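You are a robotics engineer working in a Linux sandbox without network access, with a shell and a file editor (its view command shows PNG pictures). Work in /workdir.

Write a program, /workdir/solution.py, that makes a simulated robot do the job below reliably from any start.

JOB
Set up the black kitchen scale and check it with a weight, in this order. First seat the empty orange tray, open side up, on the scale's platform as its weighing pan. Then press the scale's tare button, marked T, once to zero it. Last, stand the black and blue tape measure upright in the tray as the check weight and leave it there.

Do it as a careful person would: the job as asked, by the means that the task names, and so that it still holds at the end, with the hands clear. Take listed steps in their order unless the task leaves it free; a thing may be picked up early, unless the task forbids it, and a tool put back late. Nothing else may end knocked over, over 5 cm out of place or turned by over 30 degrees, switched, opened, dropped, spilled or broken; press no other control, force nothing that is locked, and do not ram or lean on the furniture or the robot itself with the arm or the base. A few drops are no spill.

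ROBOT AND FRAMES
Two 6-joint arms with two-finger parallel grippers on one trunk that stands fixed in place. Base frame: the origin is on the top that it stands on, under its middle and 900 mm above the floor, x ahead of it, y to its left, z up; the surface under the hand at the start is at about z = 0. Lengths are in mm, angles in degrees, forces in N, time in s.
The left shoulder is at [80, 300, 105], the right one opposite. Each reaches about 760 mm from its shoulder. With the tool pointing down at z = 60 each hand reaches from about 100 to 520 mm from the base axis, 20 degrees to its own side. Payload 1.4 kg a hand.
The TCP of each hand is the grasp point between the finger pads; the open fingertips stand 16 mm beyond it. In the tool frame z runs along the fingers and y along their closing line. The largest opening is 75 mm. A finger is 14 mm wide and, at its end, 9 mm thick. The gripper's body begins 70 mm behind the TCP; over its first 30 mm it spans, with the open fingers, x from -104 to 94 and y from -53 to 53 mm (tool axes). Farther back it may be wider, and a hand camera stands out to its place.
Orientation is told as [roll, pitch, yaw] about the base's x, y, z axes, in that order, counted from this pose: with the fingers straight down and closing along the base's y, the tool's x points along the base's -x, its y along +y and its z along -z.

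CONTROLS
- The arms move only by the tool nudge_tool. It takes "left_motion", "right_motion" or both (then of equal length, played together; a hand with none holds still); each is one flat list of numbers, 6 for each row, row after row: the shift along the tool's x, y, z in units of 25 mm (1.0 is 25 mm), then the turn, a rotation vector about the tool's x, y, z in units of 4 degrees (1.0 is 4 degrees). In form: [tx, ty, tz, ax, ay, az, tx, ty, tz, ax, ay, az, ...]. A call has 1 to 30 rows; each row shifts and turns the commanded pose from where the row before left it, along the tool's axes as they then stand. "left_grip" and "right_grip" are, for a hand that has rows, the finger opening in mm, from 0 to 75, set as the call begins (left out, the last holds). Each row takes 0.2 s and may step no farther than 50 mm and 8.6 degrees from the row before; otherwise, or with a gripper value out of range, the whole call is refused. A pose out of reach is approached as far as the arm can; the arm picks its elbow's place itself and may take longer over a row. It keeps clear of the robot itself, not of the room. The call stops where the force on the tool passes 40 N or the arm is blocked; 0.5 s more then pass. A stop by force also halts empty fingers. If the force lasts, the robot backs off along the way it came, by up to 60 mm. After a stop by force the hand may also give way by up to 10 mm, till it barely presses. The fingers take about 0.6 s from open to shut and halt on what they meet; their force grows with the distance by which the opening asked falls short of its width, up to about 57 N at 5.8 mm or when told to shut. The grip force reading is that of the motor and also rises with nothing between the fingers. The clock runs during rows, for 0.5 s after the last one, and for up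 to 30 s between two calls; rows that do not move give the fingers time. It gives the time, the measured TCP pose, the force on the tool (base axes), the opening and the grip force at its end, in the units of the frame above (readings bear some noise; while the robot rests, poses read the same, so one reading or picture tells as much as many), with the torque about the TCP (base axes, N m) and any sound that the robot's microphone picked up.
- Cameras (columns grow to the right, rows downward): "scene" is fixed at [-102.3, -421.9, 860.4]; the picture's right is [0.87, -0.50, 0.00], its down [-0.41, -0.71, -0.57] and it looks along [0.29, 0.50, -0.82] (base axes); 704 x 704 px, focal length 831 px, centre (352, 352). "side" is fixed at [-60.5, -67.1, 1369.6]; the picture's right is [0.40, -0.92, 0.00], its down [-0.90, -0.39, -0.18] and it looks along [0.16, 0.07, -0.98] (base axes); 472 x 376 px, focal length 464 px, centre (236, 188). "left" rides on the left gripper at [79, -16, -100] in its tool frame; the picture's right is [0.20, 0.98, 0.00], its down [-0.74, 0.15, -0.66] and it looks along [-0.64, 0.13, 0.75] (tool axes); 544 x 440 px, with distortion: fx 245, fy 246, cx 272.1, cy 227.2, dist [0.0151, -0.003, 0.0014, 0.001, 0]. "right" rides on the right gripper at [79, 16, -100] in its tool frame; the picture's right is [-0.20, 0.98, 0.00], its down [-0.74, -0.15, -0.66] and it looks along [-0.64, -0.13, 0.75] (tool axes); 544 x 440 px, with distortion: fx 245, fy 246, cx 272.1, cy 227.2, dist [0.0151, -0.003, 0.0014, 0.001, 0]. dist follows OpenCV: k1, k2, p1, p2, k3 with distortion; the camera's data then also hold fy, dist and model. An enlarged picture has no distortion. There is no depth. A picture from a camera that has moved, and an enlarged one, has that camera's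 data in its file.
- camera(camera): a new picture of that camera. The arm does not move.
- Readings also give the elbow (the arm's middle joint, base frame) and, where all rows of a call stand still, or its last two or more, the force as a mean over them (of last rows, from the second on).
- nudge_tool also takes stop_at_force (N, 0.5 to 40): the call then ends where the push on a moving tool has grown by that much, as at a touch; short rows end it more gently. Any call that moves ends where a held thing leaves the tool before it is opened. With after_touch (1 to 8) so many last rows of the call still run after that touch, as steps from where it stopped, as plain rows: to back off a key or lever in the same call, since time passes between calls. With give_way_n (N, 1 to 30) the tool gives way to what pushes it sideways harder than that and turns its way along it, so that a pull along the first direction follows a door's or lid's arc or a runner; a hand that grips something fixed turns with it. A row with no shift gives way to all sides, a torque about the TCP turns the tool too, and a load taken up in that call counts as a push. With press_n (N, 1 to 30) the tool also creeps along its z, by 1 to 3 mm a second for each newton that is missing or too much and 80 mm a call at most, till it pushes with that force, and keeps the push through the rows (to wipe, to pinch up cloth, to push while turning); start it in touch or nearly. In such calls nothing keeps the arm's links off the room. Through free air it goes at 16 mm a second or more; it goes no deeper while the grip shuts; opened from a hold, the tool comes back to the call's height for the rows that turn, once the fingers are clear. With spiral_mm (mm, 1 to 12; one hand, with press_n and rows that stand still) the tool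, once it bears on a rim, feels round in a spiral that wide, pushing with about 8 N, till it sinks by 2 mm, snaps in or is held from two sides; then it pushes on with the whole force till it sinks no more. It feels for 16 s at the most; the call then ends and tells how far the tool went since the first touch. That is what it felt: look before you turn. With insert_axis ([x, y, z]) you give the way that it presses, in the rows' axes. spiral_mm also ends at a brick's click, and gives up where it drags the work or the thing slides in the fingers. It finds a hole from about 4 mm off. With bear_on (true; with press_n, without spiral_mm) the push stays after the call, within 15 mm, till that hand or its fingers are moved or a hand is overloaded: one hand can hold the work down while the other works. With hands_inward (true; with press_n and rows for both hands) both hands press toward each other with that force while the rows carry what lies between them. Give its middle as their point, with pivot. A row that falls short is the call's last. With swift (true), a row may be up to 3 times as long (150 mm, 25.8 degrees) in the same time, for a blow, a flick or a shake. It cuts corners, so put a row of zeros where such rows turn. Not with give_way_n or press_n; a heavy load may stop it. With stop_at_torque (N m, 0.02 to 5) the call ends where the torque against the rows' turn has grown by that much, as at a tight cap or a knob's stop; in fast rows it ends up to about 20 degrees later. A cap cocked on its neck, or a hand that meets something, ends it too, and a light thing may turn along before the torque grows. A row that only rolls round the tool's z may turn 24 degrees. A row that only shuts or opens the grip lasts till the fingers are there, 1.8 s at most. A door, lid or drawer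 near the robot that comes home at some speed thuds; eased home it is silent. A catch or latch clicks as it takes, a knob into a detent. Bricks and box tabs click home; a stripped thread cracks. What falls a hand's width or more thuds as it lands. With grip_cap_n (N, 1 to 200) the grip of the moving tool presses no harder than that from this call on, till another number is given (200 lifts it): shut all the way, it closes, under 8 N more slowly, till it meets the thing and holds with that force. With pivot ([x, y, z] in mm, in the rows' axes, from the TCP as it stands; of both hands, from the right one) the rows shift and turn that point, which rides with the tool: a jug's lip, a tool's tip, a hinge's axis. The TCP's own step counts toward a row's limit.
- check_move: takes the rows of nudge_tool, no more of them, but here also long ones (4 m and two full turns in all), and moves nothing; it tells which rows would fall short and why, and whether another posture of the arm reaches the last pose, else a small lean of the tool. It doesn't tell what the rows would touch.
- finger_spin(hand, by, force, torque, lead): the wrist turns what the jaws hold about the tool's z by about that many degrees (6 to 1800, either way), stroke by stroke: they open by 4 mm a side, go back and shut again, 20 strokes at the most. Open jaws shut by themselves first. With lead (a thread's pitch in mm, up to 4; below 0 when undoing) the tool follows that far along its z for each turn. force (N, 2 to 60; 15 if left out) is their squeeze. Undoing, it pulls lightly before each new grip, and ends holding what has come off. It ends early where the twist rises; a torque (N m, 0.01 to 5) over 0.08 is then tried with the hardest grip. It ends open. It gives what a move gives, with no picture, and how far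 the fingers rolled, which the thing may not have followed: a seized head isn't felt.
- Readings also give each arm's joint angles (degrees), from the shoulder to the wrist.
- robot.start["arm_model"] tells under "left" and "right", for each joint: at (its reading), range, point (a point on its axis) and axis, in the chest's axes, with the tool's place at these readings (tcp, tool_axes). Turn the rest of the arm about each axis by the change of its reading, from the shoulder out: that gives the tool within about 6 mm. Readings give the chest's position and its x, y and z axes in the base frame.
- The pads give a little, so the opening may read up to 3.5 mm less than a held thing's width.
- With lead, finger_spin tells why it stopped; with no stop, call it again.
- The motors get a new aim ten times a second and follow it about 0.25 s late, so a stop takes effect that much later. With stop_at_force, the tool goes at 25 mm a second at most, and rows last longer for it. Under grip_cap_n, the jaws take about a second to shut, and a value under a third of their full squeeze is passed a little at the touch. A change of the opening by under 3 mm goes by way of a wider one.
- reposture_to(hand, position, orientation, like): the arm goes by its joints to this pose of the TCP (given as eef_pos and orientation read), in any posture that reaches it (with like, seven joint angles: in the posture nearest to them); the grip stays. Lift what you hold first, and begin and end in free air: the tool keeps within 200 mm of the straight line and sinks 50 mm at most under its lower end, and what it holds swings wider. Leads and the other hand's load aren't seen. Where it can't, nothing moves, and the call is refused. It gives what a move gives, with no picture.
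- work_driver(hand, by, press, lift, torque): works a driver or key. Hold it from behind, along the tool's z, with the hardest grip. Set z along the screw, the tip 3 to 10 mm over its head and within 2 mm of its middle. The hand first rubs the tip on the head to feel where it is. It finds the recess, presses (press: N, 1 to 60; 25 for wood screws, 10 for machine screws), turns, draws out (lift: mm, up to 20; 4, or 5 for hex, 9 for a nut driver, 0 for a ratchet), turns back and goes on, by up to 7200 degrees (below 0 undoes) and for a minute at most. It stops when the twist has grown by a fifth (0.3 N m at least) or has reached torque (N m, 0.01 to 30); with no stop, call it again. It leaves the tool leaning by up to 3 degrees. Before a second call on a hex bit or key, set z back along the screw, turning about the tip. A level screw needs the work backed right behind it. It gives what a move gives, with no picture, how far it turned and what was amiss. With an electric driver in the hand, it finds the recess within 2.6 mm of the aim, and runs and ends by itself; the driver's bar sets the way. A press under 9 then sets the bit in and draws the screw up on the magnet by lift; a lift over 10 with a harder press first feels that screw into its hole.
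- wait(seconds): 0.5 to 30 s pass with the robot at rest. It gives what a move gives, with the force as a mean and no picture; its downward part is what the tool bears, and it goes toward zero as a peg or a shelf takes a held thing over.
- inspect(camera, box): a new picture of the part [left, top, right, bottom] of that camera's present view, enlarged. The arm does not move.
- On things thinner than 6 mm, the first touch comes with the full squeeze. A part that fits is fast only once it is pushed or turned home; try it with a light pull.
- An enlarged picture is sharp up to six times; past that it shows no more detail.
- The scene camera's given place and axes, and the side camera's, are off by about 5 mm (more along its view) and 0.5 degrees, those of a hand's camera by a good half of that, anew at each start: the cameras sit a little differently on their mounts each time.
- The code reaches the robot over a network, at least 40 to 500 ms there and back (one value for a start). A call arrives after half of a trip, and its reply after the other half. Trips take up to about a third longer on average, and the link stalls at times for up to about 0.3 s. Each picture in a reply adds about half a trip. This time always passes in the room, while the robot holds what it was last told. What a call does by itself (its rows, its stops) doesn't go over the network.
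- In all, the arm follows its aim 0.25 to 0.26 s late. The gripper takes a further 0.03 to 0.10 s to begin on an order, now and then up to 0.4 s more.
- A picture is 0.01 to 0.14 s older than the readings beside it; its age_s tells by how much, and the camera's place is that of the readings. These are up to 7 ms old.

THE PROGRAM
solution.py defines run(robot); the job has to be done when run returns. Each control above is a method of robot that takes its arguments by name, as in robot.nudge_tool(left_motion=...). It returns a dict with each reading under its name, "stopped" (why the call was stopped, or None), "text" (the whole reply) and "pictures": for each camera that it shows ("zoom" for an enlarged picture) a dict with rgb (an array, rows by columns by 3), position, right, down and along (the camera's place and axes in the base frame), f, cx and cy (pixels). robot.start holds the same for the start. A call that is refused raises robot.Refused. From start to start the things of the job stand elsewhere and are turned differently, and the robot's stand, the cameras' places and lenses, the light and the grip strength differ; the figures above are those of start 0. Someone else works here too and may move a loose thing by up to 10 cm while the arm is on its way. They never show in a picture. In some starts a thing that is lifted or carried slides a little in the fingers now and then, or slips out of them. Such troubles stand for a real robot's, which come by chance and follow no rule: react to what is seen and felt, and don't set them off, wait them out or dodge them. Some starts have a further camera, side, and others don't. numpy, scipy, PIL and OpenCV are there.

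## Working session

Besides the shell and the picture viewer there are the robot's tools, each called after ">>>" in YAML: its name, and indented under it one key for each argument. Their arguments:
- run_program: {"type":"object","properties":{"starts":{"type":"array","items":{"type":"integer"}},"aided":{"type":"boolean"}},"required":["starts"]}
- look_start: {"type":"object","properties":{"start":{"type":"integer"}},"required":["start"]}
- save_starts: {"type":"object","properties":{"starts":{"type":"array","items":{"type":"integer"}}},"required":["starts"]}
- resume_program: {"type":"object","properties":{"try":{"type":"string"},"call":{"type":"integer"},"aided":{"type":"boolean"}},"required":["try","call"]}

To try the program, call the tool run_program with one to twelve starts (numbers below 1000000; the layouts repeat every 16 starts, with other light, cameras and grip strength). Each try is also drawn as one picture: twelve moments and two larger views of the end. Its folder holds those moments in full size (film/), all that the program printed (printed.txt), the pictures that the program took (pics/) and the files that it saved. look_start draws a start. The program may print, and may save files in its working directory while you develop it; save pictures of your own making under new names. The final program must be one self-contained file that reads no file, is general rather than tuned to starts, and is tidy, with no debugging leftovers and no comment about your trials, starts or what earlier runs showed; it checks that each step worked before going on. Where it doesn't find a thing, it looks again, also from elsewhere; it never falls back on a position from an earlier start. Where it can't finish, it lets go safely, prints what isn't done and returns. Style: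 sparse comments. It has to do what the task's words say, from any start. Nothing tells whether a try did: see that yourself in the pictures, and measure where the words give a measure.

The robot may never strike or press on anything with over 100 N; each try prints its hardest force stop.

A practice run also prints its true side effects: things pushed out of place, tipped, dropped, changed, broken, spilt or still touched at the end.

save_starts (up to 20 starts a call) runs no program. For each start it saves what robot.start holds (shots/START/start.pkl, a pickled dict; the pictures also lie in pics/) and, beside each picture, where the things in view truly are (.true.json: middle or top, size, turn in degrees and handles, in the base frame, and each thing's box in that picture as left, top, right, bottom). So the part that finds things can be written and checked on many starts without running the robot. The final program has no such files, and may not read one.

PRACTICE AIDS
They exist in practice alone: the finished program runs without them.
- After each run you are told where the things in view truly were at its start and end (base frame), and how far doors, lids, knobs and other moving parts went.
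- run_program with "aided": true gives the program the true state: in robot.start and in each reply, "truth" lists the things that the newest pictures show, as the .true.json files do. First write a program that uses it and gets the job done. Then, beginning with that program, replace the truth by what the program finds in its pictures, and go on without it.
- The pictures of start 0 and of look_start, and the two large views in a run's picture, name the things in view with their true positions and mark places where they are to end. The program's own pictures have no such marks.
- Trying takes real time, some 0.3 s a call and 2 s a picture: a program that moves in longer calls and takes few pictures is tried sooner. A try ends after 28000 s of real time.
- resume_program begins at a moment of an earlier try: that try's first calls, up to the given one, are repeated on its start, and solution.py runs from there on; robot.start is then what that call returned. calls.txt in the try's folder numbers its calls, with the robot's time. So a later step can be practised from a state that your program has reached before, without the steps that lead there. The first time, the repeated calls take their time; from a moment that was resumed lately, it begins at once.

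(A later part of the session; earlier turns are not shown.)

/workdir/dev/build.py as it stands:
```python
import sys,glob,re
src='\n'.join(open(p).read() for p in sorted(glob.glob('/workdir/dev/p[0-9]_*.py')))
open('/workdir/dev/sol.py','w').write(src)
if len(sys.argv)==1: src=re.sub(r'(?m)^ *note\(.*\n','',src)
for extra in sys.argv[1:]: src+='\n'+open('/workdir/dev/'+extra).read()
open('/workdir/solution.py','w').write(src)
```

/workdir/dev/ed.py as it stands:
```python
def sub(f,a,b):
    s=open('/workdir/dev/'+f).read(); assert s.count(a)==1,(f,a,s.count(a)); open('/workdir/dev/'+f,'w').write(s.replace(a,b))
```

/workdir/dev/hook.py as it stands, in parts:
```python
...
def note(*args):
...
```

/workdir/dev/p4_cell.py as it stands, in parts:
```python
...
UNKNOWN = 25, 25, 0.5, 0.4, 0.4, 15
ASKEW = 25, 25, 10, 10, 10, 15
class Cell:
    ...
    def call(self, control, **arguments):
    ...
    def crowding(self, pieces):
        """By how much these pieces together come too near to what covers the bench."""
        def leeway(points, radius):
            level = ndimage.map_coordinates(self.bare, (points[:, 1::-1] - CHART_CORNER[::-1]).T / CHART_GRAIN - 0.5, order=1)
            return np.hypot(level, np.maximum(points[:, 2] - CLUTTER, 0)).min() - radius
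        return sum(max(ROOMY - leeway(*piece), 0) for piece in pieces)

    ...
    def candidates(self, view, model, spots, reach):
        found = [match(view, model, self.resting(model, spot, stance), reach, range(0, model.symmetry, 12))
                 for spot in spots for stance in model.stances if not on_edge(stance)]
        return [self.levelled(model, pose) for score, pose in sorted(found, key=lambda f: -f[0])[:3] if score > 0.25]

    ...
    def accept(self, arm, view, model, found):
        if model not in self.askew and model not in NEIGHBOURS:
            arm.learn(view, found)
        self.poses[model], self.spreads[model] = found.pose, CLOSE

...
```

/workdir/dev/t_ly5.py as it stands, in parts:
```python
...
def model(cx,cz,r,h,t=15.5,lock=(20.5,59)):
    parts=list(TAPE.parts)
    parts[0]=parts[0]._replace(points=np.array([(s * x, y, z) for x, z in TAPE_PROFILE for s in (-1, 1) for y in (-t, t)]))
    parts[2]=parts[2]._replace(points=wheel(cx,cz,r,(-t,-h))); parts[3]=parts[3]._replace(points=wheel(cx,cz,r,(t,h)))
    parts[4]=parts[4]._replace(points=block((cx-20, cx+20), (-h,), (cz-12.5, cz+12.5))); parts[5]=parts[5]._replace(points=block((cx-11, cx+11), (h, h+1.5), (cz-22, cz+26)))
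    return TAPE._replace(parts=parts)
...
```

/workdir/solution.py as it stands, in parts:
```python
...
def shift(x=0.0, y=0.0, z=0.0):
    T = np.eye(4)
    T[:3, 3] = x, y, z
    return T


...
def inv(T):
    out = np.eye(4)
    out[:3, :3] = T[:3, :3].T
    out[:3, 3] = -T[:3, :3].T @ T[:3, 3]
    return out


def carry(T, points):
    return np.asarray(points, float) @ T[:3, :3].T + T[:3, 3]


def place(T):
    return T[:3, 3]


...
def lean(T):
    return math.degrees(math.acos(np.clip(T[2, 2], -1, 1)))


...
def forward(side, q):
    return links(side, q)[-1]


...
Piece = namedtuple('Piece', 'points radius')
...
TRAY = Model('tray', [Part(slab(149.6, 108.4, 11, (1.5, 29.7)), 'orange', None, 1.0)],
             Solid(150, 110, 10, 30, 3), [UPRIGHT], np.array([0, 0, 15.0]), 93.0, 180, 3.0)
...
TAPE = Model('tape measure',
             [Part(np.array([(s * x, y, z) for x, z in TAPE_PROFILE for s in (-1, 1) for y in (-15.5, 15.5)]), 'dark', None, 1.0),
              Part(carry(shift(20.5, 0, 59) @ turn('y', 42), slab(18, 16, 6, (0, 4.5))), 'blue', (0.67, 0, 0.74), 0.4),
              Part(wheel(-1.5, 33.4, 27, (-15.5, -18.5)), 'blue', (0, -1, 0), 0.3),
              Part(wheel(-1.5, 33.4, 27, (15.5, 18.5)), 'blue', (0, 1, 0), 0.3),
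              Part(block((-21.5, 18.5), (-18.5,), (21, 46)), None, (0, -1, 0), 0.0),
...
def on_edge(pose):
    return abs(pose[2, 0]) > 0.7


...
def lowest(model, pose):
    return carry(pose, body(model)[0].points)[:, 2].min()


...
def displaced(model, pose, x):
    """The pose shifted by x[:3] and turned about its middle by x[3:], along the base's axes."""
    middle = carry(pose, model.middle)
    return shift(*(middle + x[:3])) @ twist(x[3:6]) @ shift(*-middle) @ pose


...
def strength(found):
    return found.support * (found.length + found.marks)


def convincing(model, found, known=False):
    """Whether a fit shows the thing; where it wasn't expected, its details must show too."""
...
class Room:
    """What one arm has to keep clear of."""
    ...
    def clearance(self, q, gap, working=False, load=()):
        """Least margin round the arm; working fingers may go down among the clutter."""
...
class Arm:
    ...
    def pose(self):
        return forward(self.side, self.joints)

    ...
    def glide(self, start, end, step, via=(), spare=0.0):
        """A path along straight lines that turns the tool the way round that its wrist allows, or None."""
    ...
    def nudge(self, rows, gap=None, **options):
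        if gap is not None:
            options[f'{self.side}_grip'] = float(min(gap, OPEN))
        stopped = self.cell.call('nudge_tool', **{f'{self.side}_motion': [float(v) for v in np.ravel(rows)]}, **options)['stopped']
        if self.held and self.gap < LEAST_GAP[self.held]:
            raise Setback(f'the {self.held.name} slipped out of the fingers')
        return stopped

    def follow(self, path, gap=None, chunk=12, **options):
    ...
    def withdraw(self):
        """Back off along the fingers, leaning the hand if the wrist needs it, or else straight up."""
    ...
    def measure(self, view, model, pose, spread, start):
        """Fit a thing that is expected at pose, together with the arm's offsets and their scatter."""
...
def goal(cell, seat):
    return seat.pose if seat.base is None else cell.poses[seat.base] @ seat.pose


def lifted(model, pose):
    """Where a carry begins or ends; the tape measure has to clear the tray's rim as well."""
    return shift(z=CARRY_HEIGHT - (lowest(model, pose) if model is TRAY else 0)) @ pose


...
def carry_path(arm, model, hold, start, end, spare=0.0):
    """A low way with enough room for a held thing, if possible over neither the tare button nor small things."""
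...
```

```bash
cd /workdir/dev; kill -- -$(cat /tmp/bash_jobs.1000/140be179e17e/pid) 2>/dev/null; grep -n "def candidates" -A5 p4_cell.py; grep -n "def search" -A18 p4_cell.py; grep -n "candidates(" p*.py; sed -n 440,598p /workdir/solution.py
```

```text
89:    def candidates(self, view, model, spots, reach):
90-        found = [match(view, model, self.resting(model, spot, stance), reach, range(0, model.symmetry, 12))
91-                 for spot in spots for stance in model.stances if not on_edge(stance)]
92-        return [self.levelled(model, pose) for score, pose in sorted(found, key=lambda f: -f[0])[:3] if score > 0.25]
93-
94-    def spot(self, camera, view, model):
139:    def search(self, arm, view, model, spots, reach):
140-        """Look for a thing in a hand's picture in any stance, also resting askew on something."""
141-        close = self.among_others(view, model)
142-        starts = self.candidates(close, model, spots, reach)
143-        for spread in [UNKNOWN] * (model not in self.askew) + [ASKEW] * (model in (TRAY, TAPE)):
144-            fits = [arm.measure(close, model, start, spread, start) for start in starts]
145-            for found in sorted(fits, key=lambda f: -strength(f)):
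146-                note('search', arm.side, model, found.surprise, found, close)
147-                if convincing(model, found) and found.surprise < 25:
148-                    if spread is ASKEW:
149-                        self.askew.add(model)
150-                    self.accept(arm, view, model, found)
151-                    return True
152-        return False
153-
154-    def check_stance(self, arm, view):
155-        """Tell from a view of its face whether the tape measure rests on its base or on its round edge; from above both look alike."""
156-        close, known, fits = self.among_others(view, TAPE), self.poses[TAPE], []
157-        for roll, yaw in itertools.product((0, -101, 101, -130, 130, -160, 160), (0, 180)):
p4_cell.py:89:    def candidates(self, view, model, spots, reach):
p4_cell.py:97:        for pose in self.candidates(whole, model, likely_spots(whole, model, 6), 45):
p4_cell.py:142:        starts = self.candidates(close, model, spots, reach)
    for index, part in enumerate(parts, 1):
        rays = carry(pose, part.points) - eye
        flat = eye[:2] + rays[:, :2] * ((middle[2] - eye[2]) / np.minimum(rays[:, 2:], -5))
        fill(labels, (flat - middle[:2]) / model.grain + half, index)
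    halo = cv2.dilate(labels, np.ones((9, 9), np.uint8)).astype(bool) & (labels == 0)
    terms = [(model.parts[0].colour, -1, 1.0, halo)]
    for index, part in enumerate(parts, 1):
        mask = labels == index
        if part.colour:
            terms.append((part.colour, 1, part.weight * min(mask.sum() / 60, 1) * ramp(abs(aspect(part, pose, eye)), 0.2, 0.5), mask))
        if part.facing is None and len(colours_of(model)) > 1:
            terms.append((model.parts[1].colour, -1, 0.5, mask))
    return terms


def colours_of(model):
    return {part.colour for part in model.parts if part.colour}


def match(view, model, pose, reach, yaws):
    """Best (score, pose) of the thing, slid by up to reach and turned about the vertical by one of yaws."""
    eye, middle, best = place(view.pose), carry(pose, model.middle), (-1.0, pose)
    slant = min(math.dist(middle, eye) / max(eye[2] - middle[2], 1), 4)
    half, slack = int((model.radius + model.middle[2] * slant) / model.grain) + 5, int(reach / model.grain)
    maps, seen = view.overhead(middle[:2] - (half + slack) * model.grain, (2 * (half + slack),) * 2, model.grain, middle[2],
                               colours_of(model))
    for yaw in yaws:
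        turned = displaced(model, pose, (0, 0, 0, 0, 0, yaw))
        total, weights = 0.0, 0.0
        for colour, sign, weight, mask in stencil(model, turned, eye, half):
            if weight > 0 and mask.any():
                mask = (mask / mask.sum()).astype(np.float32)
                share = cv2.matchTemplate(seen[colour], mask, cv2.TM_CCORR)
                total += sign * weight * (2 * cv2.matchTemplate(maps[colour], mask, cv2.TM_CCORR) - share) / np.maximum(share, 0.4)
                weights += weight
        row, col = np.unravel_index(np.argmax(total), total.shape)
        if total[row, col] / weights > best[0]:
            best = total[row, col] / weights, shift((col - slack) * model.grain, (row - slack) * model.grain) @ turned
    return best


def likely_spots(view, model, count=4):
    """Places on the bench where the colours of the thing gather."""
    maps, seen = view.overhead(CHART_CORNER, CHART_CELLS, CHART_GRAIN, model.middle[2], colours_of(model))
    def mean(colour, width):
        size = (int(width / CHART_GRAIN),) * 2
        return cv2.blur(maps[colour], size) / np.maximum(cv2.blur(seen[colour], size), 0.4)
    colour = model.parts[0].colour
    score = mean(colour, model.radius) - 0.6 * mean(colour, 2.6 * model.radius)
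    if model is TAPE:
        score = (mean('dark', 70) - 0.6 * mean('dark', 140) - 0.5 * mean('blue', 70)) * ramp(mean('blue', 60), 0.005, 0.03)
    spots = []
    while len(spots) < count and score.max() > 0.06:
        row, col = np.unravel_index(np.argmax(score), score.shape)
        spots.append(CHART_CORNER + CHART_GRAIN * np.array([col + 0.5, row + 0.5]))
        cv2.circle(score, (int(col), int(row)), int((model.radius + 20) / CHART_GRAIN), 0, -1)
    return spots


def edges(view, model, pose, camera, search):
    """Points of the thing's outlines, their normals in the picture, the edges found along these, and their clearness."""
    parts, found = front_to_back(model, pose, place(camera)), []
    shapes = [view.project(carry(pose, part.points), camera) for part in parts]
    outlines = [uv[hull(uv)].astype(np.float32) for uv, _ in shapes]
    for index, (part, (uv, depth)) in enumerate(zip(parts, shapes)):
        if part.colour is None:
            continue
        detail = part.facing is not None and aspect(part, pose, place(camera)) > 0.3
        colour = part.colour if detail else model.parts[0].colour
        covers = outlines[:index] + ([] if detail else outlines[index + 1:])
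        ring, pixel = hull(uv), view.f / np.median(depth)
        outline, solid = uv[ring], part.points[ring]
        steps = np.roll(outline, -1, 0) - outline
        lengths = np.linalg.norm(steps, axis=1) + 1e-9
        marks = np.linspace(0, lengths.sum(), int(np.clip(lengths.sum() / pixel / (1.3 * model.grain), 8, 200)), endpoint=False)
        k = np.searchsorted(np.cumsum(lengths), marks, 'right')
        t = (marks - np.cumsum(lengths)[k] + lengths[k]) / lengths[k]
        near, far = depth[ring][k], np.roll(depth[ring], -1)[k]
        points = solid[k] + (t * near / (t * near + (1 - t) * far))[:, None] * (np.roll(solid, -1, 0) - solid)[k]
        at, depth = view.project(carry(pose, points), camera)
        normals = steps[k][:, ::-1] * (1, -1) / lengths[k][:, None]
        normals *= np.sign(((at - outline.mean(0)) * normals).sum(1))[:, None]
        free = np.array([all(cv2.pointPolygonTest(o, tuple(p), True) < -(pixel if detail else 0) for o in covers) for p in at])
        targets, drop, visible = view.falls(colour, at, normals, depth, search)
        shadow = (colour == 'dark') & (carry(pose, points)[:, 2] < lowest(model, pose) + 2) & (drop < 0.85)
        found.append([a[free & visible & ~shadow] for a in (points, normals, targets, ramp(drop, 0.2, 0.5), np.full(len(at), not detail))])
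    return [np.concatenate(a) for a in zip(*found)]


# Support is the share of the visible outlines that edges confirm; length and marks are those of the body and of its details.
Fit = namedtuple('Fit', 'pose camera x cov support length marks surprise')


def fit(view, model, poses, cov, start=(), searches=(14, 9, 5, 3, 2), noise=2.5):
    """Fit outlines to edges. poses(x) gives the poses of the thing and the camera; x has mean zero and covariance cov."""
    x, prior = np.r_[start, np.zeros(len(cov) - len(start))], np.linalg.inv(cov)
    for search in np.repeat(searches, 2):
        points, normals, targets, clear, main = edges(view, model, *poses(x), search)
        if len(points) < 8:
            return Fit(*poses(x), x, cov, 0.0, 0.0, 0.0, 0.0)
        def misses(x):
            pose, camera = poses(x)
            uv, depth = view.project(carry(pose, points), camera)
            return ((uv - targets) * normals).sum(1) * depth / view.f
        miss = misses(x)
        slopes = np.stack([(misses(x + 0.01 * e) - miss) / 0.01 for e in np.eye(len(x))], 1)
        weight = clear / (1 + (miss / (0.5 * search)) ** 2) / noise ** 2
        hessian = prior + slopes.T @ (weight[:, None] * slopes)
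        x = x - np.linalg.solve(hessian, prior @ x + slopes.T @ (weight * miss))
    good = clear * (np.abs(misses(x)) < 2.0)
    lengths = 1.3 * model.grain * good[main].sum(), 1.3 * model.grain * good[~main].sum()
    return Fit(*poses(x), x, np.linalg.inv(hessian), good.mean(), *lengths, x @ prior @ x)


def displaced(model, pose, x):
    """The pose shifted by x[:3] and turned about its middle by x[3:], along the base's axes."""
    middle = carry(pose, model.middle)
    return shift(*(middle + x[:3])) @ twist(x[3:6]) @ shift(*-middle) @ pose


def displacement(model, a, b):
    return np.r_[carry(b, model.middle) - carry(a, model.middle), a[:3, :3] @ rotvec(a, b)]


def fit_fixed(view, model, pose, spread=(20, 20, 0.3, 0.3, 0.3, 20)):
    return fit(view, model, lambda x: (displaced(model, pose, x), view.pose), np.diag(spread) ** 2)


def strength(found):
    return found.support * (found.length + found.marks)


def convincing(model, found, known=False):
    """Whether a fit shows the thing; where it wasn't expected, its details must show too."""
    support, marks = (0.5, 0) if known else {SCALE: (0.52, 80), TAPE: (0.6, 20), JAR: (0.7, 0)}.get(model, (0.6, 0))
    if known and model is SCALE and found.marks > 60:
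        # Glare may hide much of the scale's outline; its display then vouches for it.
        support = 0.3
    return found.support > support and found.marks >= marks and found.length + found.marks > (1.1 if known else 2.4) * model.radius


def read_display(view, scale):
    """The number of digits that the scale shows, or None if they can't be made out."""
    along, up = np.meshgrid(np.arange(27.5, -27.5, -0.2), np.arange(10.8, -10.8, -0.2))
    uv, depth = view.project(carry(scale, DISPLAY.mean(0) + np.stack([up, along, 0 * up], -1)))
    if not view.visible(uv, depth, 'pale').all():
        return None
    green = cv2.GaussianBlur(view.sample(view.rgb[..., 1].astype(np.float32), uv), (0, 0), 1.0)
    ink = 1 - green / np.maximum(cv2.morphologyEx(green, cv2.MORPH_CLOSE, np.ones((23, 23))), 1)
    _, _, boxes, _ = cv2.connectedComponentsWithStats((ink > max(0.45 * np.percentile(ink, 97), 0.12)).astype(np.uint8))
    signs = [(left, left + width) for left, _, width, height, _ in boxes[1:] * 0.2 if height > 6 and width > 2]
    if len(signs) < 2 or abs(np.min(signs) + np.max(signs) - 55) > 8:
        return None
    return max(1, round((np.ptp(signs) - UNIT_WIDTH) / DIGIT_WIDTH))


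# ---------------------------------------------------------------- the arms

class Setback(Exception):
```

```bash
cd /workdir/dev; python3 - <<'EOF'
from ed import sub
sub('p4_cell.py', "def candidates(self, view, model, spots, reach):", "def candidates(self, view, model, spots, reach, edgeways=False):")
sub('p4_cell.py', "for stance in model.stances if not on_edge(stance)]", "for stance in model.stances if on_edge(stance) == edgeways]")
sub('p4_cell.py', '''        starts = self.candidates(close, model, spots, reach)
        for spread in [UNKNOWN] * (model not in self.askew) + [ASKEW] * (model in (TRAY, TAPE)):
            fits = [arm.measure(close, model, start, spread, start) for start in starts]
            for found in sorted(fits, key=lambda f: -strength(f)):
                note('search', arm.side, model, found.surprise, found, close)
                if convincing(model, found) and found.surprise < 25:
                    if spread is ASKEW:
                        self.askew.add(model)
                    self.accept(arm, view, model, found)
                    return True
        return False
''', '''        for edgeways in [False] + [True] * (model is TAPE and self.tumbled):
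            starts = self.candidates(close, model, spots, reach, edgeways)
            for spread in [UNKNOWN] * (model not in self.askew) + [ASKEW] * (model in (TRAY, TAPE)):
                fits = [arm.measure(close, model, start, spread, start) for start in starts]
                for found in sorted(fits, key=lambda f: -strength(f)):
                    note('search', arm.side, model, found.surprise, found, close)
                    if convincing(model, found) and found.surprise < 25:
                        if spread is ASKEW:
                            self.askew.add(model)
                        self.accept(arm, view, model, found)
                        return True
        return False
''')
EOF
cat > exp17.py <<'EOF'

import os
_pick = pick
_EXP = {}
def pick(cell, model, options):
    plan = _pick(cell, model, options)
    n = int(os.getcwd().split('start')[-1])
    if model is TAPE and not _EXP and n != 420:
        _EXP['done'] = True
        arm = plan.arm
        rng = np.random.default_rng(n)
        path = carry_path(arm, TAPE, arm.hold, arm.load, lifted(TAPE, goal(cell, plan.seat)))
        room, first = Room(arm, cell.poses, TAPE), rng.choice((1, -1))
        ks = list(range(0, int(0.6 * len(path)))); rng.shuffle(ks)
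        for angle, k, sign in itertools.product((75, 66, 60), ks, (first, -first)):
            start = forward(arm.side, path[k]); pose = start @ inv(arm.hold)
            end = displaced(TAPE, pose, np.r_[0, 0, 0, angle * sign * pose[:3, 1]])
            end = shift(z=18 - lowest(TAPE, end)) @ end
            if cell.crowding([Piece(carry(end, TAPE.middle)[None] * (1, 1, 0), 25.0)]) > 0: continue
            way = arm.glide(start, end @ arm.hold, 15, spare=3)
            if way and min(room.clearance(q, 60, True) for q in way) > 5:
                if k: arm.follow(path[:k + 1], chunk=7)
                arm.follow(way, chunk=3)
                break
        note('DROP', place(arm.load), lean(arm.load))
        cell.call('nudge_tool', **{f'{arm.side}_motion': [0.0] * 18, f'{arm.side}_grip': 75.0})
        held, arm.held = arm.held, None
        arm.withdraw()
        arm.held = held
        arm.nudge(np.zeros((3, 6)), 0)
    return plan
EOF
python3 build.py hook.py exp17.py; cat brief.sh
```

```text
#!/bin/bash
# brief.sh RUN [regex]: key notes of every start of a run
for d in /workdir/runs/$1*; do echo "== $(basename $d)"; grep -E "${2:-gripped|set down|SETB|plan|seat |pressed|digits|! [^N]|reach|thud|Trace|Error}" $d/notes.txt | grep -v ' true ' | sed -e 's/the tray is not seated on the platform/A/; s/the scale is not zeroed/B/; s/the tape measure does not stand in the tray/C/; s/; the commanded.*//; s/tape measure/tape/; s/; it went on.*//; s/  */ /g' | cut -c1-150; done
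```

>>> run_program:
  starts: [420,544,545,548,551,555]
  aided: true

```text
start 420: the program ran to its end; ended at 199 s after 81 calls; force stops 0; side effects: none; picture: runs/052_start420/film.png
truly, at the start (base frame, mm): printed tray middle [190.0, 109.0, 15.0], turned 0.0 degrees; kitchen scale pan top [448.0, 70.0, 18.0], turned -90.0 degrees; kitchen scale tare button middle [344.0, 15.0, 19.0], slid to -0.0 (shut 0.0, open 2.0); tape measure middle [26.0, -139.0, 33.0], turned -18.0 degrees; dryer heat dial middle [382.0, 300.0, 57.0], turned to 0.0 degrees (shut 0.0, open 180.0); printed block middle [400.0, -250.0, 18.0], turned -90.0 degrees; printed cup middle [400.0, -150.0, 38.0], turned -90.0 degrees; failed print middle [320.0, 303.0, 9.0], turned -90.0 degrees; printed knob middle [300.0, -175.0, 13.0], turned 132.0 degrees; glass cleaner bottle middle [430.0, -370.0, 112.0], turned 110.0 degrees; dryer lid middle [533.0, 360.0, 98.0], turned to -0.0 degrees (shut 0.0, open 100.0); dryer start button middle [385.0, 430.0, 53.0], slid to -0.0 (shut 0.0, open 2.0); spool dryer middle [509.0, 360.0, 46.0], turned -90.0 degrees; sponge middle [460.0, 198.0, 16.0]; lid middle [410.0, -50.0, 94.0], turned -90.0 degrees; scorched coaster middle [300.0, 215.0, 3.0], turned -82.0 degrees
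truly, at the end (base frame, mm): printed tray middle [447.0, 74.0, 33.0], turned -90.0 degrees; kitchen scale tare button middle [344.0, 15.0, 19.0], slid to -0.0 (shut 0.0, open 2.0); tape measure middle [447.0, 74.0, 55.0], turned 15.0 degrees; pair of laser goggles middle [249.0, 414.0, 25.0], turned -86.0 degrees; plywood coaster middle [175.0, 530.0, 3.0], turned -87.0 degrees; clip lever middle [337.0, 499.0, 10.0], turned to -0.0 degrees (shut 0.0, open 35.0); cleaning cloth middle [248.0, -322.0, 1.0]; binder clip middle [334.0, 497.0, 5.0], turned -60.0 degrees; dryer start button middle [385.0, 430.0, 53.0], slid to -0.0 (shut 0.0, open 2.0); glass cleaner bottle trigger middle [440.0, -399.0, 180.0], turned to -0.0 degrees (shut 0.0, open 20.0); clip lever middle [151.0, 287.0, 10.0], turned to -0.0 degrees (shut 0.0, open 35.0); glue stick cap middle [180.0, 230.0, 79.0], turned -90.0 degrees; glass cleaner bottle middle [430.0, -370.0, 112.0], turned 110.0 degrees; glue stick middle [180.0, 230.0, 39.0], turned -90.0 degrees; failed print middle [320.0, 303.0, 9.0], turned -90.0 degrees; dryer heat dial middle [382.0, 300.0, 57.0], turned to 0.0 degrees (shut 0.0, open 180.0)
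truly, parts that move: kitchen scale tare button slides from 0 (shut) to 2 (open) mm: -0 at the start, -0 to -0 on the way, -0 at the end; dryer heat dial turns from 0 (shut) to 180 (open) degrees: 0 at the start, 0 to 0 on the way, 0 at the end; dryer lid turns from 0 (shut) to 100 (open) degrees: -0 at the start, -0 to -0 on the way, -0 at the end; dryer start button slides from 0 (shut) to 2 (open) mm: -0 at the start, -0 to -0 on the way, -0 at the end; glass cleaner bottle trigger turns from 0 (shut) to 20 (open) degrees: -0 at the start, -0 to -0 on the way, -0 at the end; clip lever turns from 0 (shut) to 35 (open) degrees: -0 at the start, -0 to -0 on the way, -0 at the end; clip lever turns from 0 (shut) to 35 (open) degrees: -0 at the start, -0 to -0 on the way, -0 at the end; clip lever turns from 0 (shut) to 35 (open) degrees: -0 at the start, -0 to -0 on the way, -0 at the end
Done.

start 544: the program ran to its end; ended at 234 s after 96 calls; force stops 0; side effects: none; picture: runs/052_start544/film.png
truly, at the start (base frame, mm): printed tray middle [219.0, 134.0, 15.0], turned 7.0 degrees; kitchen scale pan top [498.0, 70.0, 18.0], turned -90.0 degrees; kitchen scale tare button middle [394.0, 15.0, 19.0], slid to -0.0 (shut 0.0, open 2.0); tape measure middle [60.0, -126.0, 33.0], turned 47.0 degrees; dryer heat dial middle [432.0, 300.0, 57.0], turned to 0.0 degrees (shut 0.0, open 180.0); failed print middle [370.0, 303.0, 9.0], turned -90.0 degrees; printed knob middle [350.0, -175.0, 13.0], turned 132.0 degrees; printed block middle [450.0, -250.0, 18.0], turned -90.0 degrees; printed cup middle [450.0, -150.0, 38.0], turned -90.0 degrees; scorched coaster middle [350.0, 215.0, 3.0], turned -82.0 degrees; dryer start button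 middle [435.0, 430.0, 53.0], slid to -0.0 (shut 0.0, open 2.0); printed cube middle [270.0, -185.0, 10.0], turned 95.0 degrees; glass cleaner bottle middle [480.0, -370.0, 112.0], turned 110.0 degrees; sponge middle [510.0, 198.0, 16.0]; glue stick cap middle [230.0, 230.0, 79.0], turned -90.0 degrees; spool dryer middle [559.0, 360.0, 46.0], turned -90.0 degrees
truly, at the end (base frame, mm): printed tray middle [501.0, 71.0, 33.0], turned -90.0 degrees; kitchen scale pan top [498.0, 70.0, 18.0], turned -90.0 degrees; kitchen scale tare button middle [394.0, 15.0, 19.0], slid to -0.0 (shut 0.0, open 2.0); tape measure middle [504.0, 70.0, 55.0], turned 164.0 degrees; pair of laser goggles middle [299.0, 414.0, 25.0], turned -86.0 degrees; plywood coaster middle [225.0, 530.0, 3.0], turned -87.0 degrees; clip lever middle [201.0, 287.0, 10.0], turned to -0.0 degrees (shut 0.0, open 35.0); binder clip middle [201.0, 284.0, 5.0], turned 10.0 degrees; glue stick cap middle [230.0, 230.0, 79.0], turned -90.0 degrees; engraver mains cord middle [322.0, 611.0, 21.0]; cleaning cloth middle [298.0, -322.0, 1.0]; clip lever middle [387.0, 499.0, 10.0], turned to -0.0 degrees (shut 0.0, open 35.0); binder clip middle [384.0, 497.0, 5.0], turned -60.0 degrees; glue stick middle [230.0, 230.0, 39.0], turned -90.0 degrees; dryer start button middle [435.0, 430.0, 53.0], slid to -0.0 (shut 0.0, open 2.0); failed print middle [370.0, 303.0, 9.0], turned -90.0 degrees
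truly, parts that move: kitchen scale tare button slides from 0 (shut) to 2 (open) mm: -0 at the start, -0 to -0 on the way, -0 at the end; dryer heat dial turns from 0 (shut) to 180 (open) degrees: 0 at the start, 0 to 0 on the way, 0 at the end; dryer start button slides from 0 (shut) to 2 (open) mm: -0 at the start, -0 to -0 on the way, -0 at the end; glass cleaner bottle trigger turns from 0 (shut) to 20 (open) degrees: -0 at the start, -0 to -0 on the way, -0 at the end; clip lever turns from 0 (shut) to 35 (open) degrees: -0 at the start, -0 to -0 on the way, -0 at the end; engraver power switch turns from -12 (shut) to 12 (open) degrees: -12 at the start, -12 to -12 on the way, -12 at the end; clip lever turns from 0 (shut) to 35 (open) degrees: -0 at the start, -0 to -0 on the way, -0 at the end; dryer lid turns from 0 (shut) to 100 (open) degrees: -0 at the start, -0 to -0 on the way, -0 at the end
Setback: the tape measure slipped out of the fingers.
Done.

start 545: the program ran to its end; ended at 517 s after 218 calls; force stops 0; side effects: none; picture: runs/052_start545/film.png
truly, at the start (base frame, mm): printed tray middle [240.0, 59.0, 15.0], turned 0.0 degrees; kitchen scale pan top [498.0, 20.0, 18.0], turned -90.0 degrees; kitchen scale tare button middle [394.0, -35.0, 19.0], slid to -0.0 (shut 0.0, open 2.0); tape measure middle [82.0, -82.0, 33.0], turned -35.0 degrees; dryer heat dial middle [432.0, 250.0, 57.0], turned to 0.0 degrees (shut 0.0, open 180.0); dryer start button middle [435.0, 380.0, 53.0], slid to -0.0 (shut 0.0, open 2.0); printed block middle [450.0, -300.0, 18.0], turned -90.0 degrees; failed print middle [370.0, 253.0, 9.0], turned -90.0 degrees; printed knob middle [350.0, -225.0, 13.0], turned 132.0 degrees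; printed cup middle [450.0, -200.0, 38.0], turned -90.0 degrees; glass cleaner bottle middle [480.0, -420.0, 112.0], turned 110.0 degrees; spool dryer middle [559.0, 310.0, 46.0], turned -90.0 degrees; cleaning cloth middle [298.0, -372.0, 1.0]; glass cleaner bottle trigger middle [490.0, -449.0, 180.0], turned to -0.0 degrees (shut 0.0, open 20.0); printed cube middle [270.0, -235.0, 10.0], turned 95.0 degrees; pair of laser goggles middle [299.0, 364.0, 25.0], turned -86.0 degrees
truly, at the end (base frame, mm): printed tray middle [501.0, 19.0, 33.0], turned -90.0 degrees; kitchen scale pan top [498.0, 20.0, 18.0], turned -90.0 degrees; kitchen scale tare button middle [394.0, -35.0, 19.0], slid to -0.0 (shut 0.0, open 2.0); tape measure middle [500.0, 35.0, 55.0], turned -88.0 degrees; plywood coaster middle [225.0, 480.0, 3.0], turned -87.0 degrees; pair of laser goggles middle [299.0, 364.0, 25.0], turned -86.0 degrees; engraver power switch middle [237.0, 655.0, 52.0], turned to -12.0 degrees (shut -12.0, open 12.0); engraver mains cord middle [322.0, 561.0, 21.0]; cleaning cloth middle [298.0, -372.0, 1.0]; binder clip middle [384.0, 447.0, 5.0], turned -60.0 degrees; clip lever middle [201.0, 237.0, 10.0], turned to -0.0 degrees (shut 0.0, open 35.0); binder clip middle [201.0, 234.0, 5.0], turned 10.0 degrees; dryer start button middle [435.0, 380.0, 53.0], slid to -0.0 (shut 0.0, open 2.0); glue stick cap middle [230.0, 180.0, 79.0], turned -90.0 degrees; printed cube middle [210.0, -235.0, 10.0], turned 58.0 degrees; printed cube middle [270.0, -235.0, 10.0], turned 95.0 degrees
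truly, parts that move: kitchen scale tare button slides from 0 (shut) to 2 (open) mm: -0 at the start, -0 to -0 on the way, -0 at the end; dryer heat dial turns from 0 (shut) to 180 (open) degrees: 0 at the start, 0 to 0 on the way, 0 at the end; dryer start button slides from 0 (shut) to 2 (open) mm: -0 at the start, -0 to -0 on the way, -0 at the end; glass cleaner bottle trigger turns from 0 (shut) to 20 (open) degrees: -0 at the start, -0 to -0 on the way, -0 at the end; engraver power switch turns from -12 (shut) to 12 (open) degrees: -12 at the start, -12 to -12 on the way, -12 at the end; clip lever turns from 0 (shut) to 35 (open) degrees: -0 at the start, -0 to -0 on the way, -0 at the end; clip lever turns from 0 (shut) to 35 (open) degrees: -0 at the start, -0 to -0 on the way, -0 at the end; engraver start button slides from 0 (shut) to 2 (open) mm: -0 at the start, -0 to -0 on the way, -0 at the end
Setback: the tape measure slipped out of the fingers.
Setback: the fingers did not get round the tape measure.
Setback: the fingers did not get round the tape measure.
Done.

start 548: the program ran to its end; ended at 221 s after 94 calls; force stops 0; side effects: none; picture: runs/052_start548/film.png
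truly, at the start (base frame, mm): printed tray middle [190.0, 109.0, 15.0], turned 0.0 degrees; kitchen scale pan top [448.0, 70.0, 18.0], turned -90.0 degrees; kitchen scale tare button middle [344.0, 15.0, 19.0], slid to -0.0 (shut 0.0, open 2.0); tape measure middle [26.0, -139.0, 33.0], turned -18.0 degrees; dryer heat dial middle [382.0, 300.0, 57.0], turned to 0.0 degrees (shut 0.0, open 180.0); printed block middle [400.0, -250.0, 18.0], turned -90.0 degrees; printed cup middle [400.0, -150.0, 38.0], turned -90.0 degrees; failed print middle [320.0, 303.0, 9.0], turned -90.0 degrees; printed knob middle [300.0, -175.0, 13.0], turned 132.0 degrees; glass cleaner bottle middle [430.0, -370.0, 112.0], turned 110.0 degrees; dryer lid middle [533.0, 360.0, 98.0], turned to -0.0 degrees (shut 0.0, open 100.0); dryer start button middle [385.0, 430.0, 53.0], slid to -0.0 (shut 0.0, open 2.0); spool dryer middle [509.0, 360.0, 46.0], turned -90.0 degrees; sponge middle [460.0, 198.0, 16.0]; lid middle [410.0, -50.0, 94.0], turned -90.0 degrees; scorched coaster middle [300.0, 215.0, 3.0], turned -82.0 degrees
truly, at the end (base frame, mm): printed tray middle [447.0, 73.0, 33.0], turned -90.0 degrees; kitchen scale pan top [448.0, 70.0, 18.0], turned -90.0 degrees; kitchen scale tare button middle [344.0, 15.0, 19.0], slid to -0.0 (shut 0.0, open 2.0); tape measure middle [447.0, 73.0, 55.0], turned 14.0 degrees; pair of laser goggles middle [249.0, 414.0, 25.0], turned -86.0 degrees; plywood coaster middle [175.0, 530.0, 3.0], turned -87.0 degrees; engraver mains cord middle [272.0, 611.0, 21.0]; clip lever middle [337.0, 499.0, 10.0], turned to -0.0 degrees (shut 0.0, open 35.0); cleaning cloth middle [248.0, -322.0, 1.0]; binder clip middle [334.0, 497.0, 5.0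], turned -60.0 degrees; dryer start button middle [385.0, 430.0, 53.0], slid to -0.0 (shut 0.0, open 2.0); glass cleaner bottle trigger middle [440.0, -399.0, 180.0], turned to -0.0 degrees (shut 0.0, open 20.0); clip lever middle [151.0, 287.0, 10.0], turned to -0.0 degrees (shut 0.0, open 35.0); glue stick cap middle [180.0, 230.0, 79.0], turned -90.0 degrees; binder clip middle [151.0, 284.0, 5.0], turned 10.0 degrees; glass cleaner bottle middle [430.0, -370.0, 112.0], turned 110.0 degrees
truly, parts that move: kitchen scale tare button slides from 0 (shut) to 2 (open) mm: -0 at the start, -0 to -0 on the way, -0 at the end; dryer heat dial turns from 0 (shut) to 180 (open) degrees: 0 at the start, 0 to 0 on the way, 0 at the end; dryer lid turns from 0 (shut) to 100 (open) degrees: -0 at the start, -0 to -0 on the way, -0 at the end; dryer start button slides from 0 (shut) to 2 (open) mm: -0 at the start, -0 to -0 on the way, -0 at the end; glass cleaner bottle trigger turns from 0 (shut) to 20 (open) degrees: -0 at the start, -0 to -0 on the way, -0 at the end; clip lever turns from 0 (shut) to 35 (open) degrees: -0 at the start, -0 to -0 on the way, -0 at the end; clip lever turns from 0 (shut) to 35 (open) degrees: -0 at the start, -0 to -0 on the way, -0 at the end; engraver power switch turns from -12 (shut) to 12 (open) degrees: -12 at the start, -12 to -12 on the way, -12 at the end
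Setback: the tape measure slipped out of the fingers.
Done.

start 551: the program ran to its end; ended at 215 s after 87 calls; force stops 0; side effects: none; picture: runs/052_start551/film.png
truly, at the start (base frame, mm): printed tray middle [212.0, -369.0, 15.0], turned -177.0 degrees; kitchen scale pan top [498.0, -430.0, 18.0], turned -90.0 degrees; kitchen scale tare button middle [394.0, -485.0, 19.0], slid to -0.0 (shut 0.0, open 2.0); tape measure middle [-10.0, -550.0, 33.0], turned 166.0 degrees; engraver start button middle [238.0, 270.0, 53.0], slid to -0.0 (shut 0.0, open 2.0); printed bracket middle [220.0, -545.0, 20.0], turned -16.0 degrees; laser head middle [441.0, 265.0, 147.0], slid to -0.0 (shut 0.0, open 310.0); engraver power switch middle [237.0, 205.0, 52.0], turned to -12.0 degrees (shut -12.0, open 12.0); printed gear middle [220.0, -475.0, 4.0], turned -90.0 degrees; sanding block middle [240.0, -620.0, 15.0], turned -10.0 degrees; printed cube middle [210.0, -685.0, 10.0], turned 58.0 degrees; printed gear middle [295.0, -490.0, 4.0], turned -53.0 degrees; printed bracket middle [325.0, -565.0, 20.0], turned 21.0 degrees; engraver gantry middle [452.0, 436.0, 117.0], slid to -0.0 (shut -80.0, open 110.0); printed cube middle [270.0, -685.0, 10.0], turned 95.0 degrees; engraver mains cord middle [322.0, 111.0, 21.0]
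truly, at the end (base frame, mm): printed tray middle [496.0, -427.0, 33.0], turned 90.0 degrees; kitchen scale pan top [498.0, -430.0, 18.0], turned -90.0 degrees; kitchen scale tare button middle [394.0, -485.0, 19.0], slid to -0.0 (shut 0.0, open 2.0); tape measure middle [498.0, -425.0, 55.0], turned 15.0 degrees; printed gear middle [220.0, -475.0, 4.0], turned -90.0 degrees; printed bracket middle [220.0, -545.0, 20.0], turned -16.0 degrees; printed gear middle [295.0, -490.0, 4.0], turned -53.0 degrees; glue stick cap middle [230.0, -270.0, 79.0], turned -90.0 degrees; sanding block middle [240.0, -620.0, 15.0], turned -10.0 degrees; engraver start button middle [238.0, 270.0, 53.0], slid to -0.0 (shut 0.0, open 2.0); printed bracket middle [325.0, -565.0, 20.0], turned 21.0 degrees; glue stick middle [230.0, -270.0, 39.0], turned -90.0 degrees; printed cube middle [210.0, -685.0, 10.0], turned 58.0 degrees; engraver gantry middle [452.0, 436.0, 117.0], slid to -0.0 (shut -80.0, open 110.0); printed cube middle [270.0, -685.0, 10.0], turned 95.0 degrees; engraver power switch middle [237.0, 205.0, 52.0], turned to -12.0 degrees (shut -12.0, open 12.0)
truly, parts that move: kitchen scale tare button slides from 0 (shut) to 2 (open) mm: -0 at the start, -0 to -0 on the way, -0 at the end; engraver start button slides from 0 (shut) to 2 (open) mm: -0 at the start, -0 to -0 on the way, -0 at the end; laser head slides from 0 (shut) to 310 (open) mm: -0 at the start, -0 to -0 on the way, -0 at the end; engraver power switch turns from -12 (shut) to 12 (open) degrees: -12 at the start, -12 to -12 on the way, -12 at the end; engraver gantry slides from -80 (shut) to 110 (open) mm: -0 at the start, -0 to -0 on the way, -0 at the end; dryer heat dial turns from 0 (shut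) to 180 (open) degrees: 0 at the start, 0 to 0 on the way, 0 at the end; clip lever turns from 0 (shut) to 35 (open) degrees: -0 at the start, -0 to -0 on the way, -0 at the end; dryer lid turns from 0 (shut) to 100 (open) degrees: -0 at the start, -0 to -0 on the way, -0 at the end
Setback: the tape measure slipped out of the fingers.
Done.

start 555: the program ran to its end; ended at 311 s after 112 calls; force stops 0; side effects: none; picture: runs/052_start555/film.png
truly, at the start (base frame, mm): printed tray middle [240.0, 159.0, 15.0], turned 0.0 degrees; kitchen scale pan top [498.0, 120.0, 18.0], turned -90.0 degrees; kitchen scale tare button middle [394.0, 65.0, 19.0], slid to -0.0 (shut 0.0, open 2.0); tape measure middle [83.0, -7.0, 33.0], turned -84.0 degrees; dryer heat dial middle [432.0, 350.0, 57.0], turned to 0.0 degrees (shut 0.0, open 180.0); failed print middle [370.0, 353.0, 9.0], turned -90.0 degrees; scorched coaster middle [350.0, 265.0, 3.0], turned -82.0 degrees; cleaning cloth middle [298.0, -272.0, 1.0]; sponge middle [510.0, 248.0, 16.0]; glue stick cap middle [230.0, 280.0, 79.0], turned -90.0 degrees; glass cleaner bottle middle [480.0, -320.0, 112.0], turned 110.0 degrees; glue stick middle [230.0, 280.0, 39.0], turned -90.0 degrees; dryer start button middle [435.0, 480.0, 53.0], slid to -0.0 (shut 0.0, open 2.0); glass cleaner bottle trigger middle [490.0, -349.0, 180.0], turned to -0.0 degrees (shut 0.0, open 20.0); spool dryer middle [559.0, 410.0, 46.0], turned -90.0 degrees; printed cube middle [270.0, -135.0, 10.0], turned 95.0 degrees
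truly, at the end (base frame, mm): printed tray middle [504.0, 117.0, 33.0], turned -91.0 degrees; kitchen scale pan top [498.0, 120.0, 18.0], turned -90.0 degrees; kitchen scale tare button middle [394.0, 65.0, 19.0], slid to -0.0 (shut 0.0, open 2.0); tape measure middle [511.0, 119.0, 55.0], turned -16.0 degrees; pair of laser goggles middle [299.0, 464.0, 25.0], turned -86.0 degrees; glue stick cap middle [230.0, 280.0, 79.0], turned -90.0 degrees; clip lever middle [201.0, 337.0, 10.0], turned to -0.0 degrees (shut 0.0, open 35.0); binder clip middle [201.0, 334.0, 5.0], turned 10.0 degrees; glue stick middle [230.0, 280.0, 39.0], turned -90.0 degrees; failed print middle [370.0, 353.0, 9.0], turned -90.0 degrees; dryer heat dial middle [432.0, 350.0, 57.0], turned to 0.0 degrees (shut 0.0, open 180.0); scorched coaster middle [350.0, 266.0, 3.0], turned -82.0 degrees; cleaning cloth middle [298.0, -272.0, 1.0]; glass cleaner bottle trigger middle [490.0, -349.0, 180.0], turned to -0.0 degrees (shut 0.0, open 20.0); glass cleaner bottle middle [480.0, -320.0, 112.0], turned 110.0 degrees; spool dryer middle [559.0, 410.0, 46.0], turned -90.0 degrees
truly, parts that move: kitchen scale tare button slides from 0 (shut) to 2 (open) mm: -0 at the start, -0 to -0 on the way, -0 at the end; dryer heat dial turns from 0 (shut) to 180 (open) degrees: 0 at the start, 0 to 0 on the way, 0 at the end; dryer start button slides from 0 (shut) to 2 (open) mm: -0 at the start, -0 to -0 on the way, -0 at the end; glass cleaner bottle trigger turns from 0 (shut) to 20 (open) degrees: -0 at the start, -0 to -0 on the way, -0 at the end; clip lever turns from 0 (shut) to 35 (open) degrees: -0 at the start, -0 to -0 on the way, -0 at the end; clip lever turns from 0 (shut) to 35 (open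) degrees: -0 at the start, -0 to -0 on the way, -0 at the end; clip lever turns from 0 (shut) to 35 (open) degrees: -0 at the start, -0 to -0 on the way, -0 at the end; dryer lid turns from 0 (shut) to 100 (open) degrees: -0 at the start, -0 to -0 on the way, -0 at the end
Setback: the tape measure slipped out of the fingers.
Setback: the tape measure is not where it was.
Done.
```

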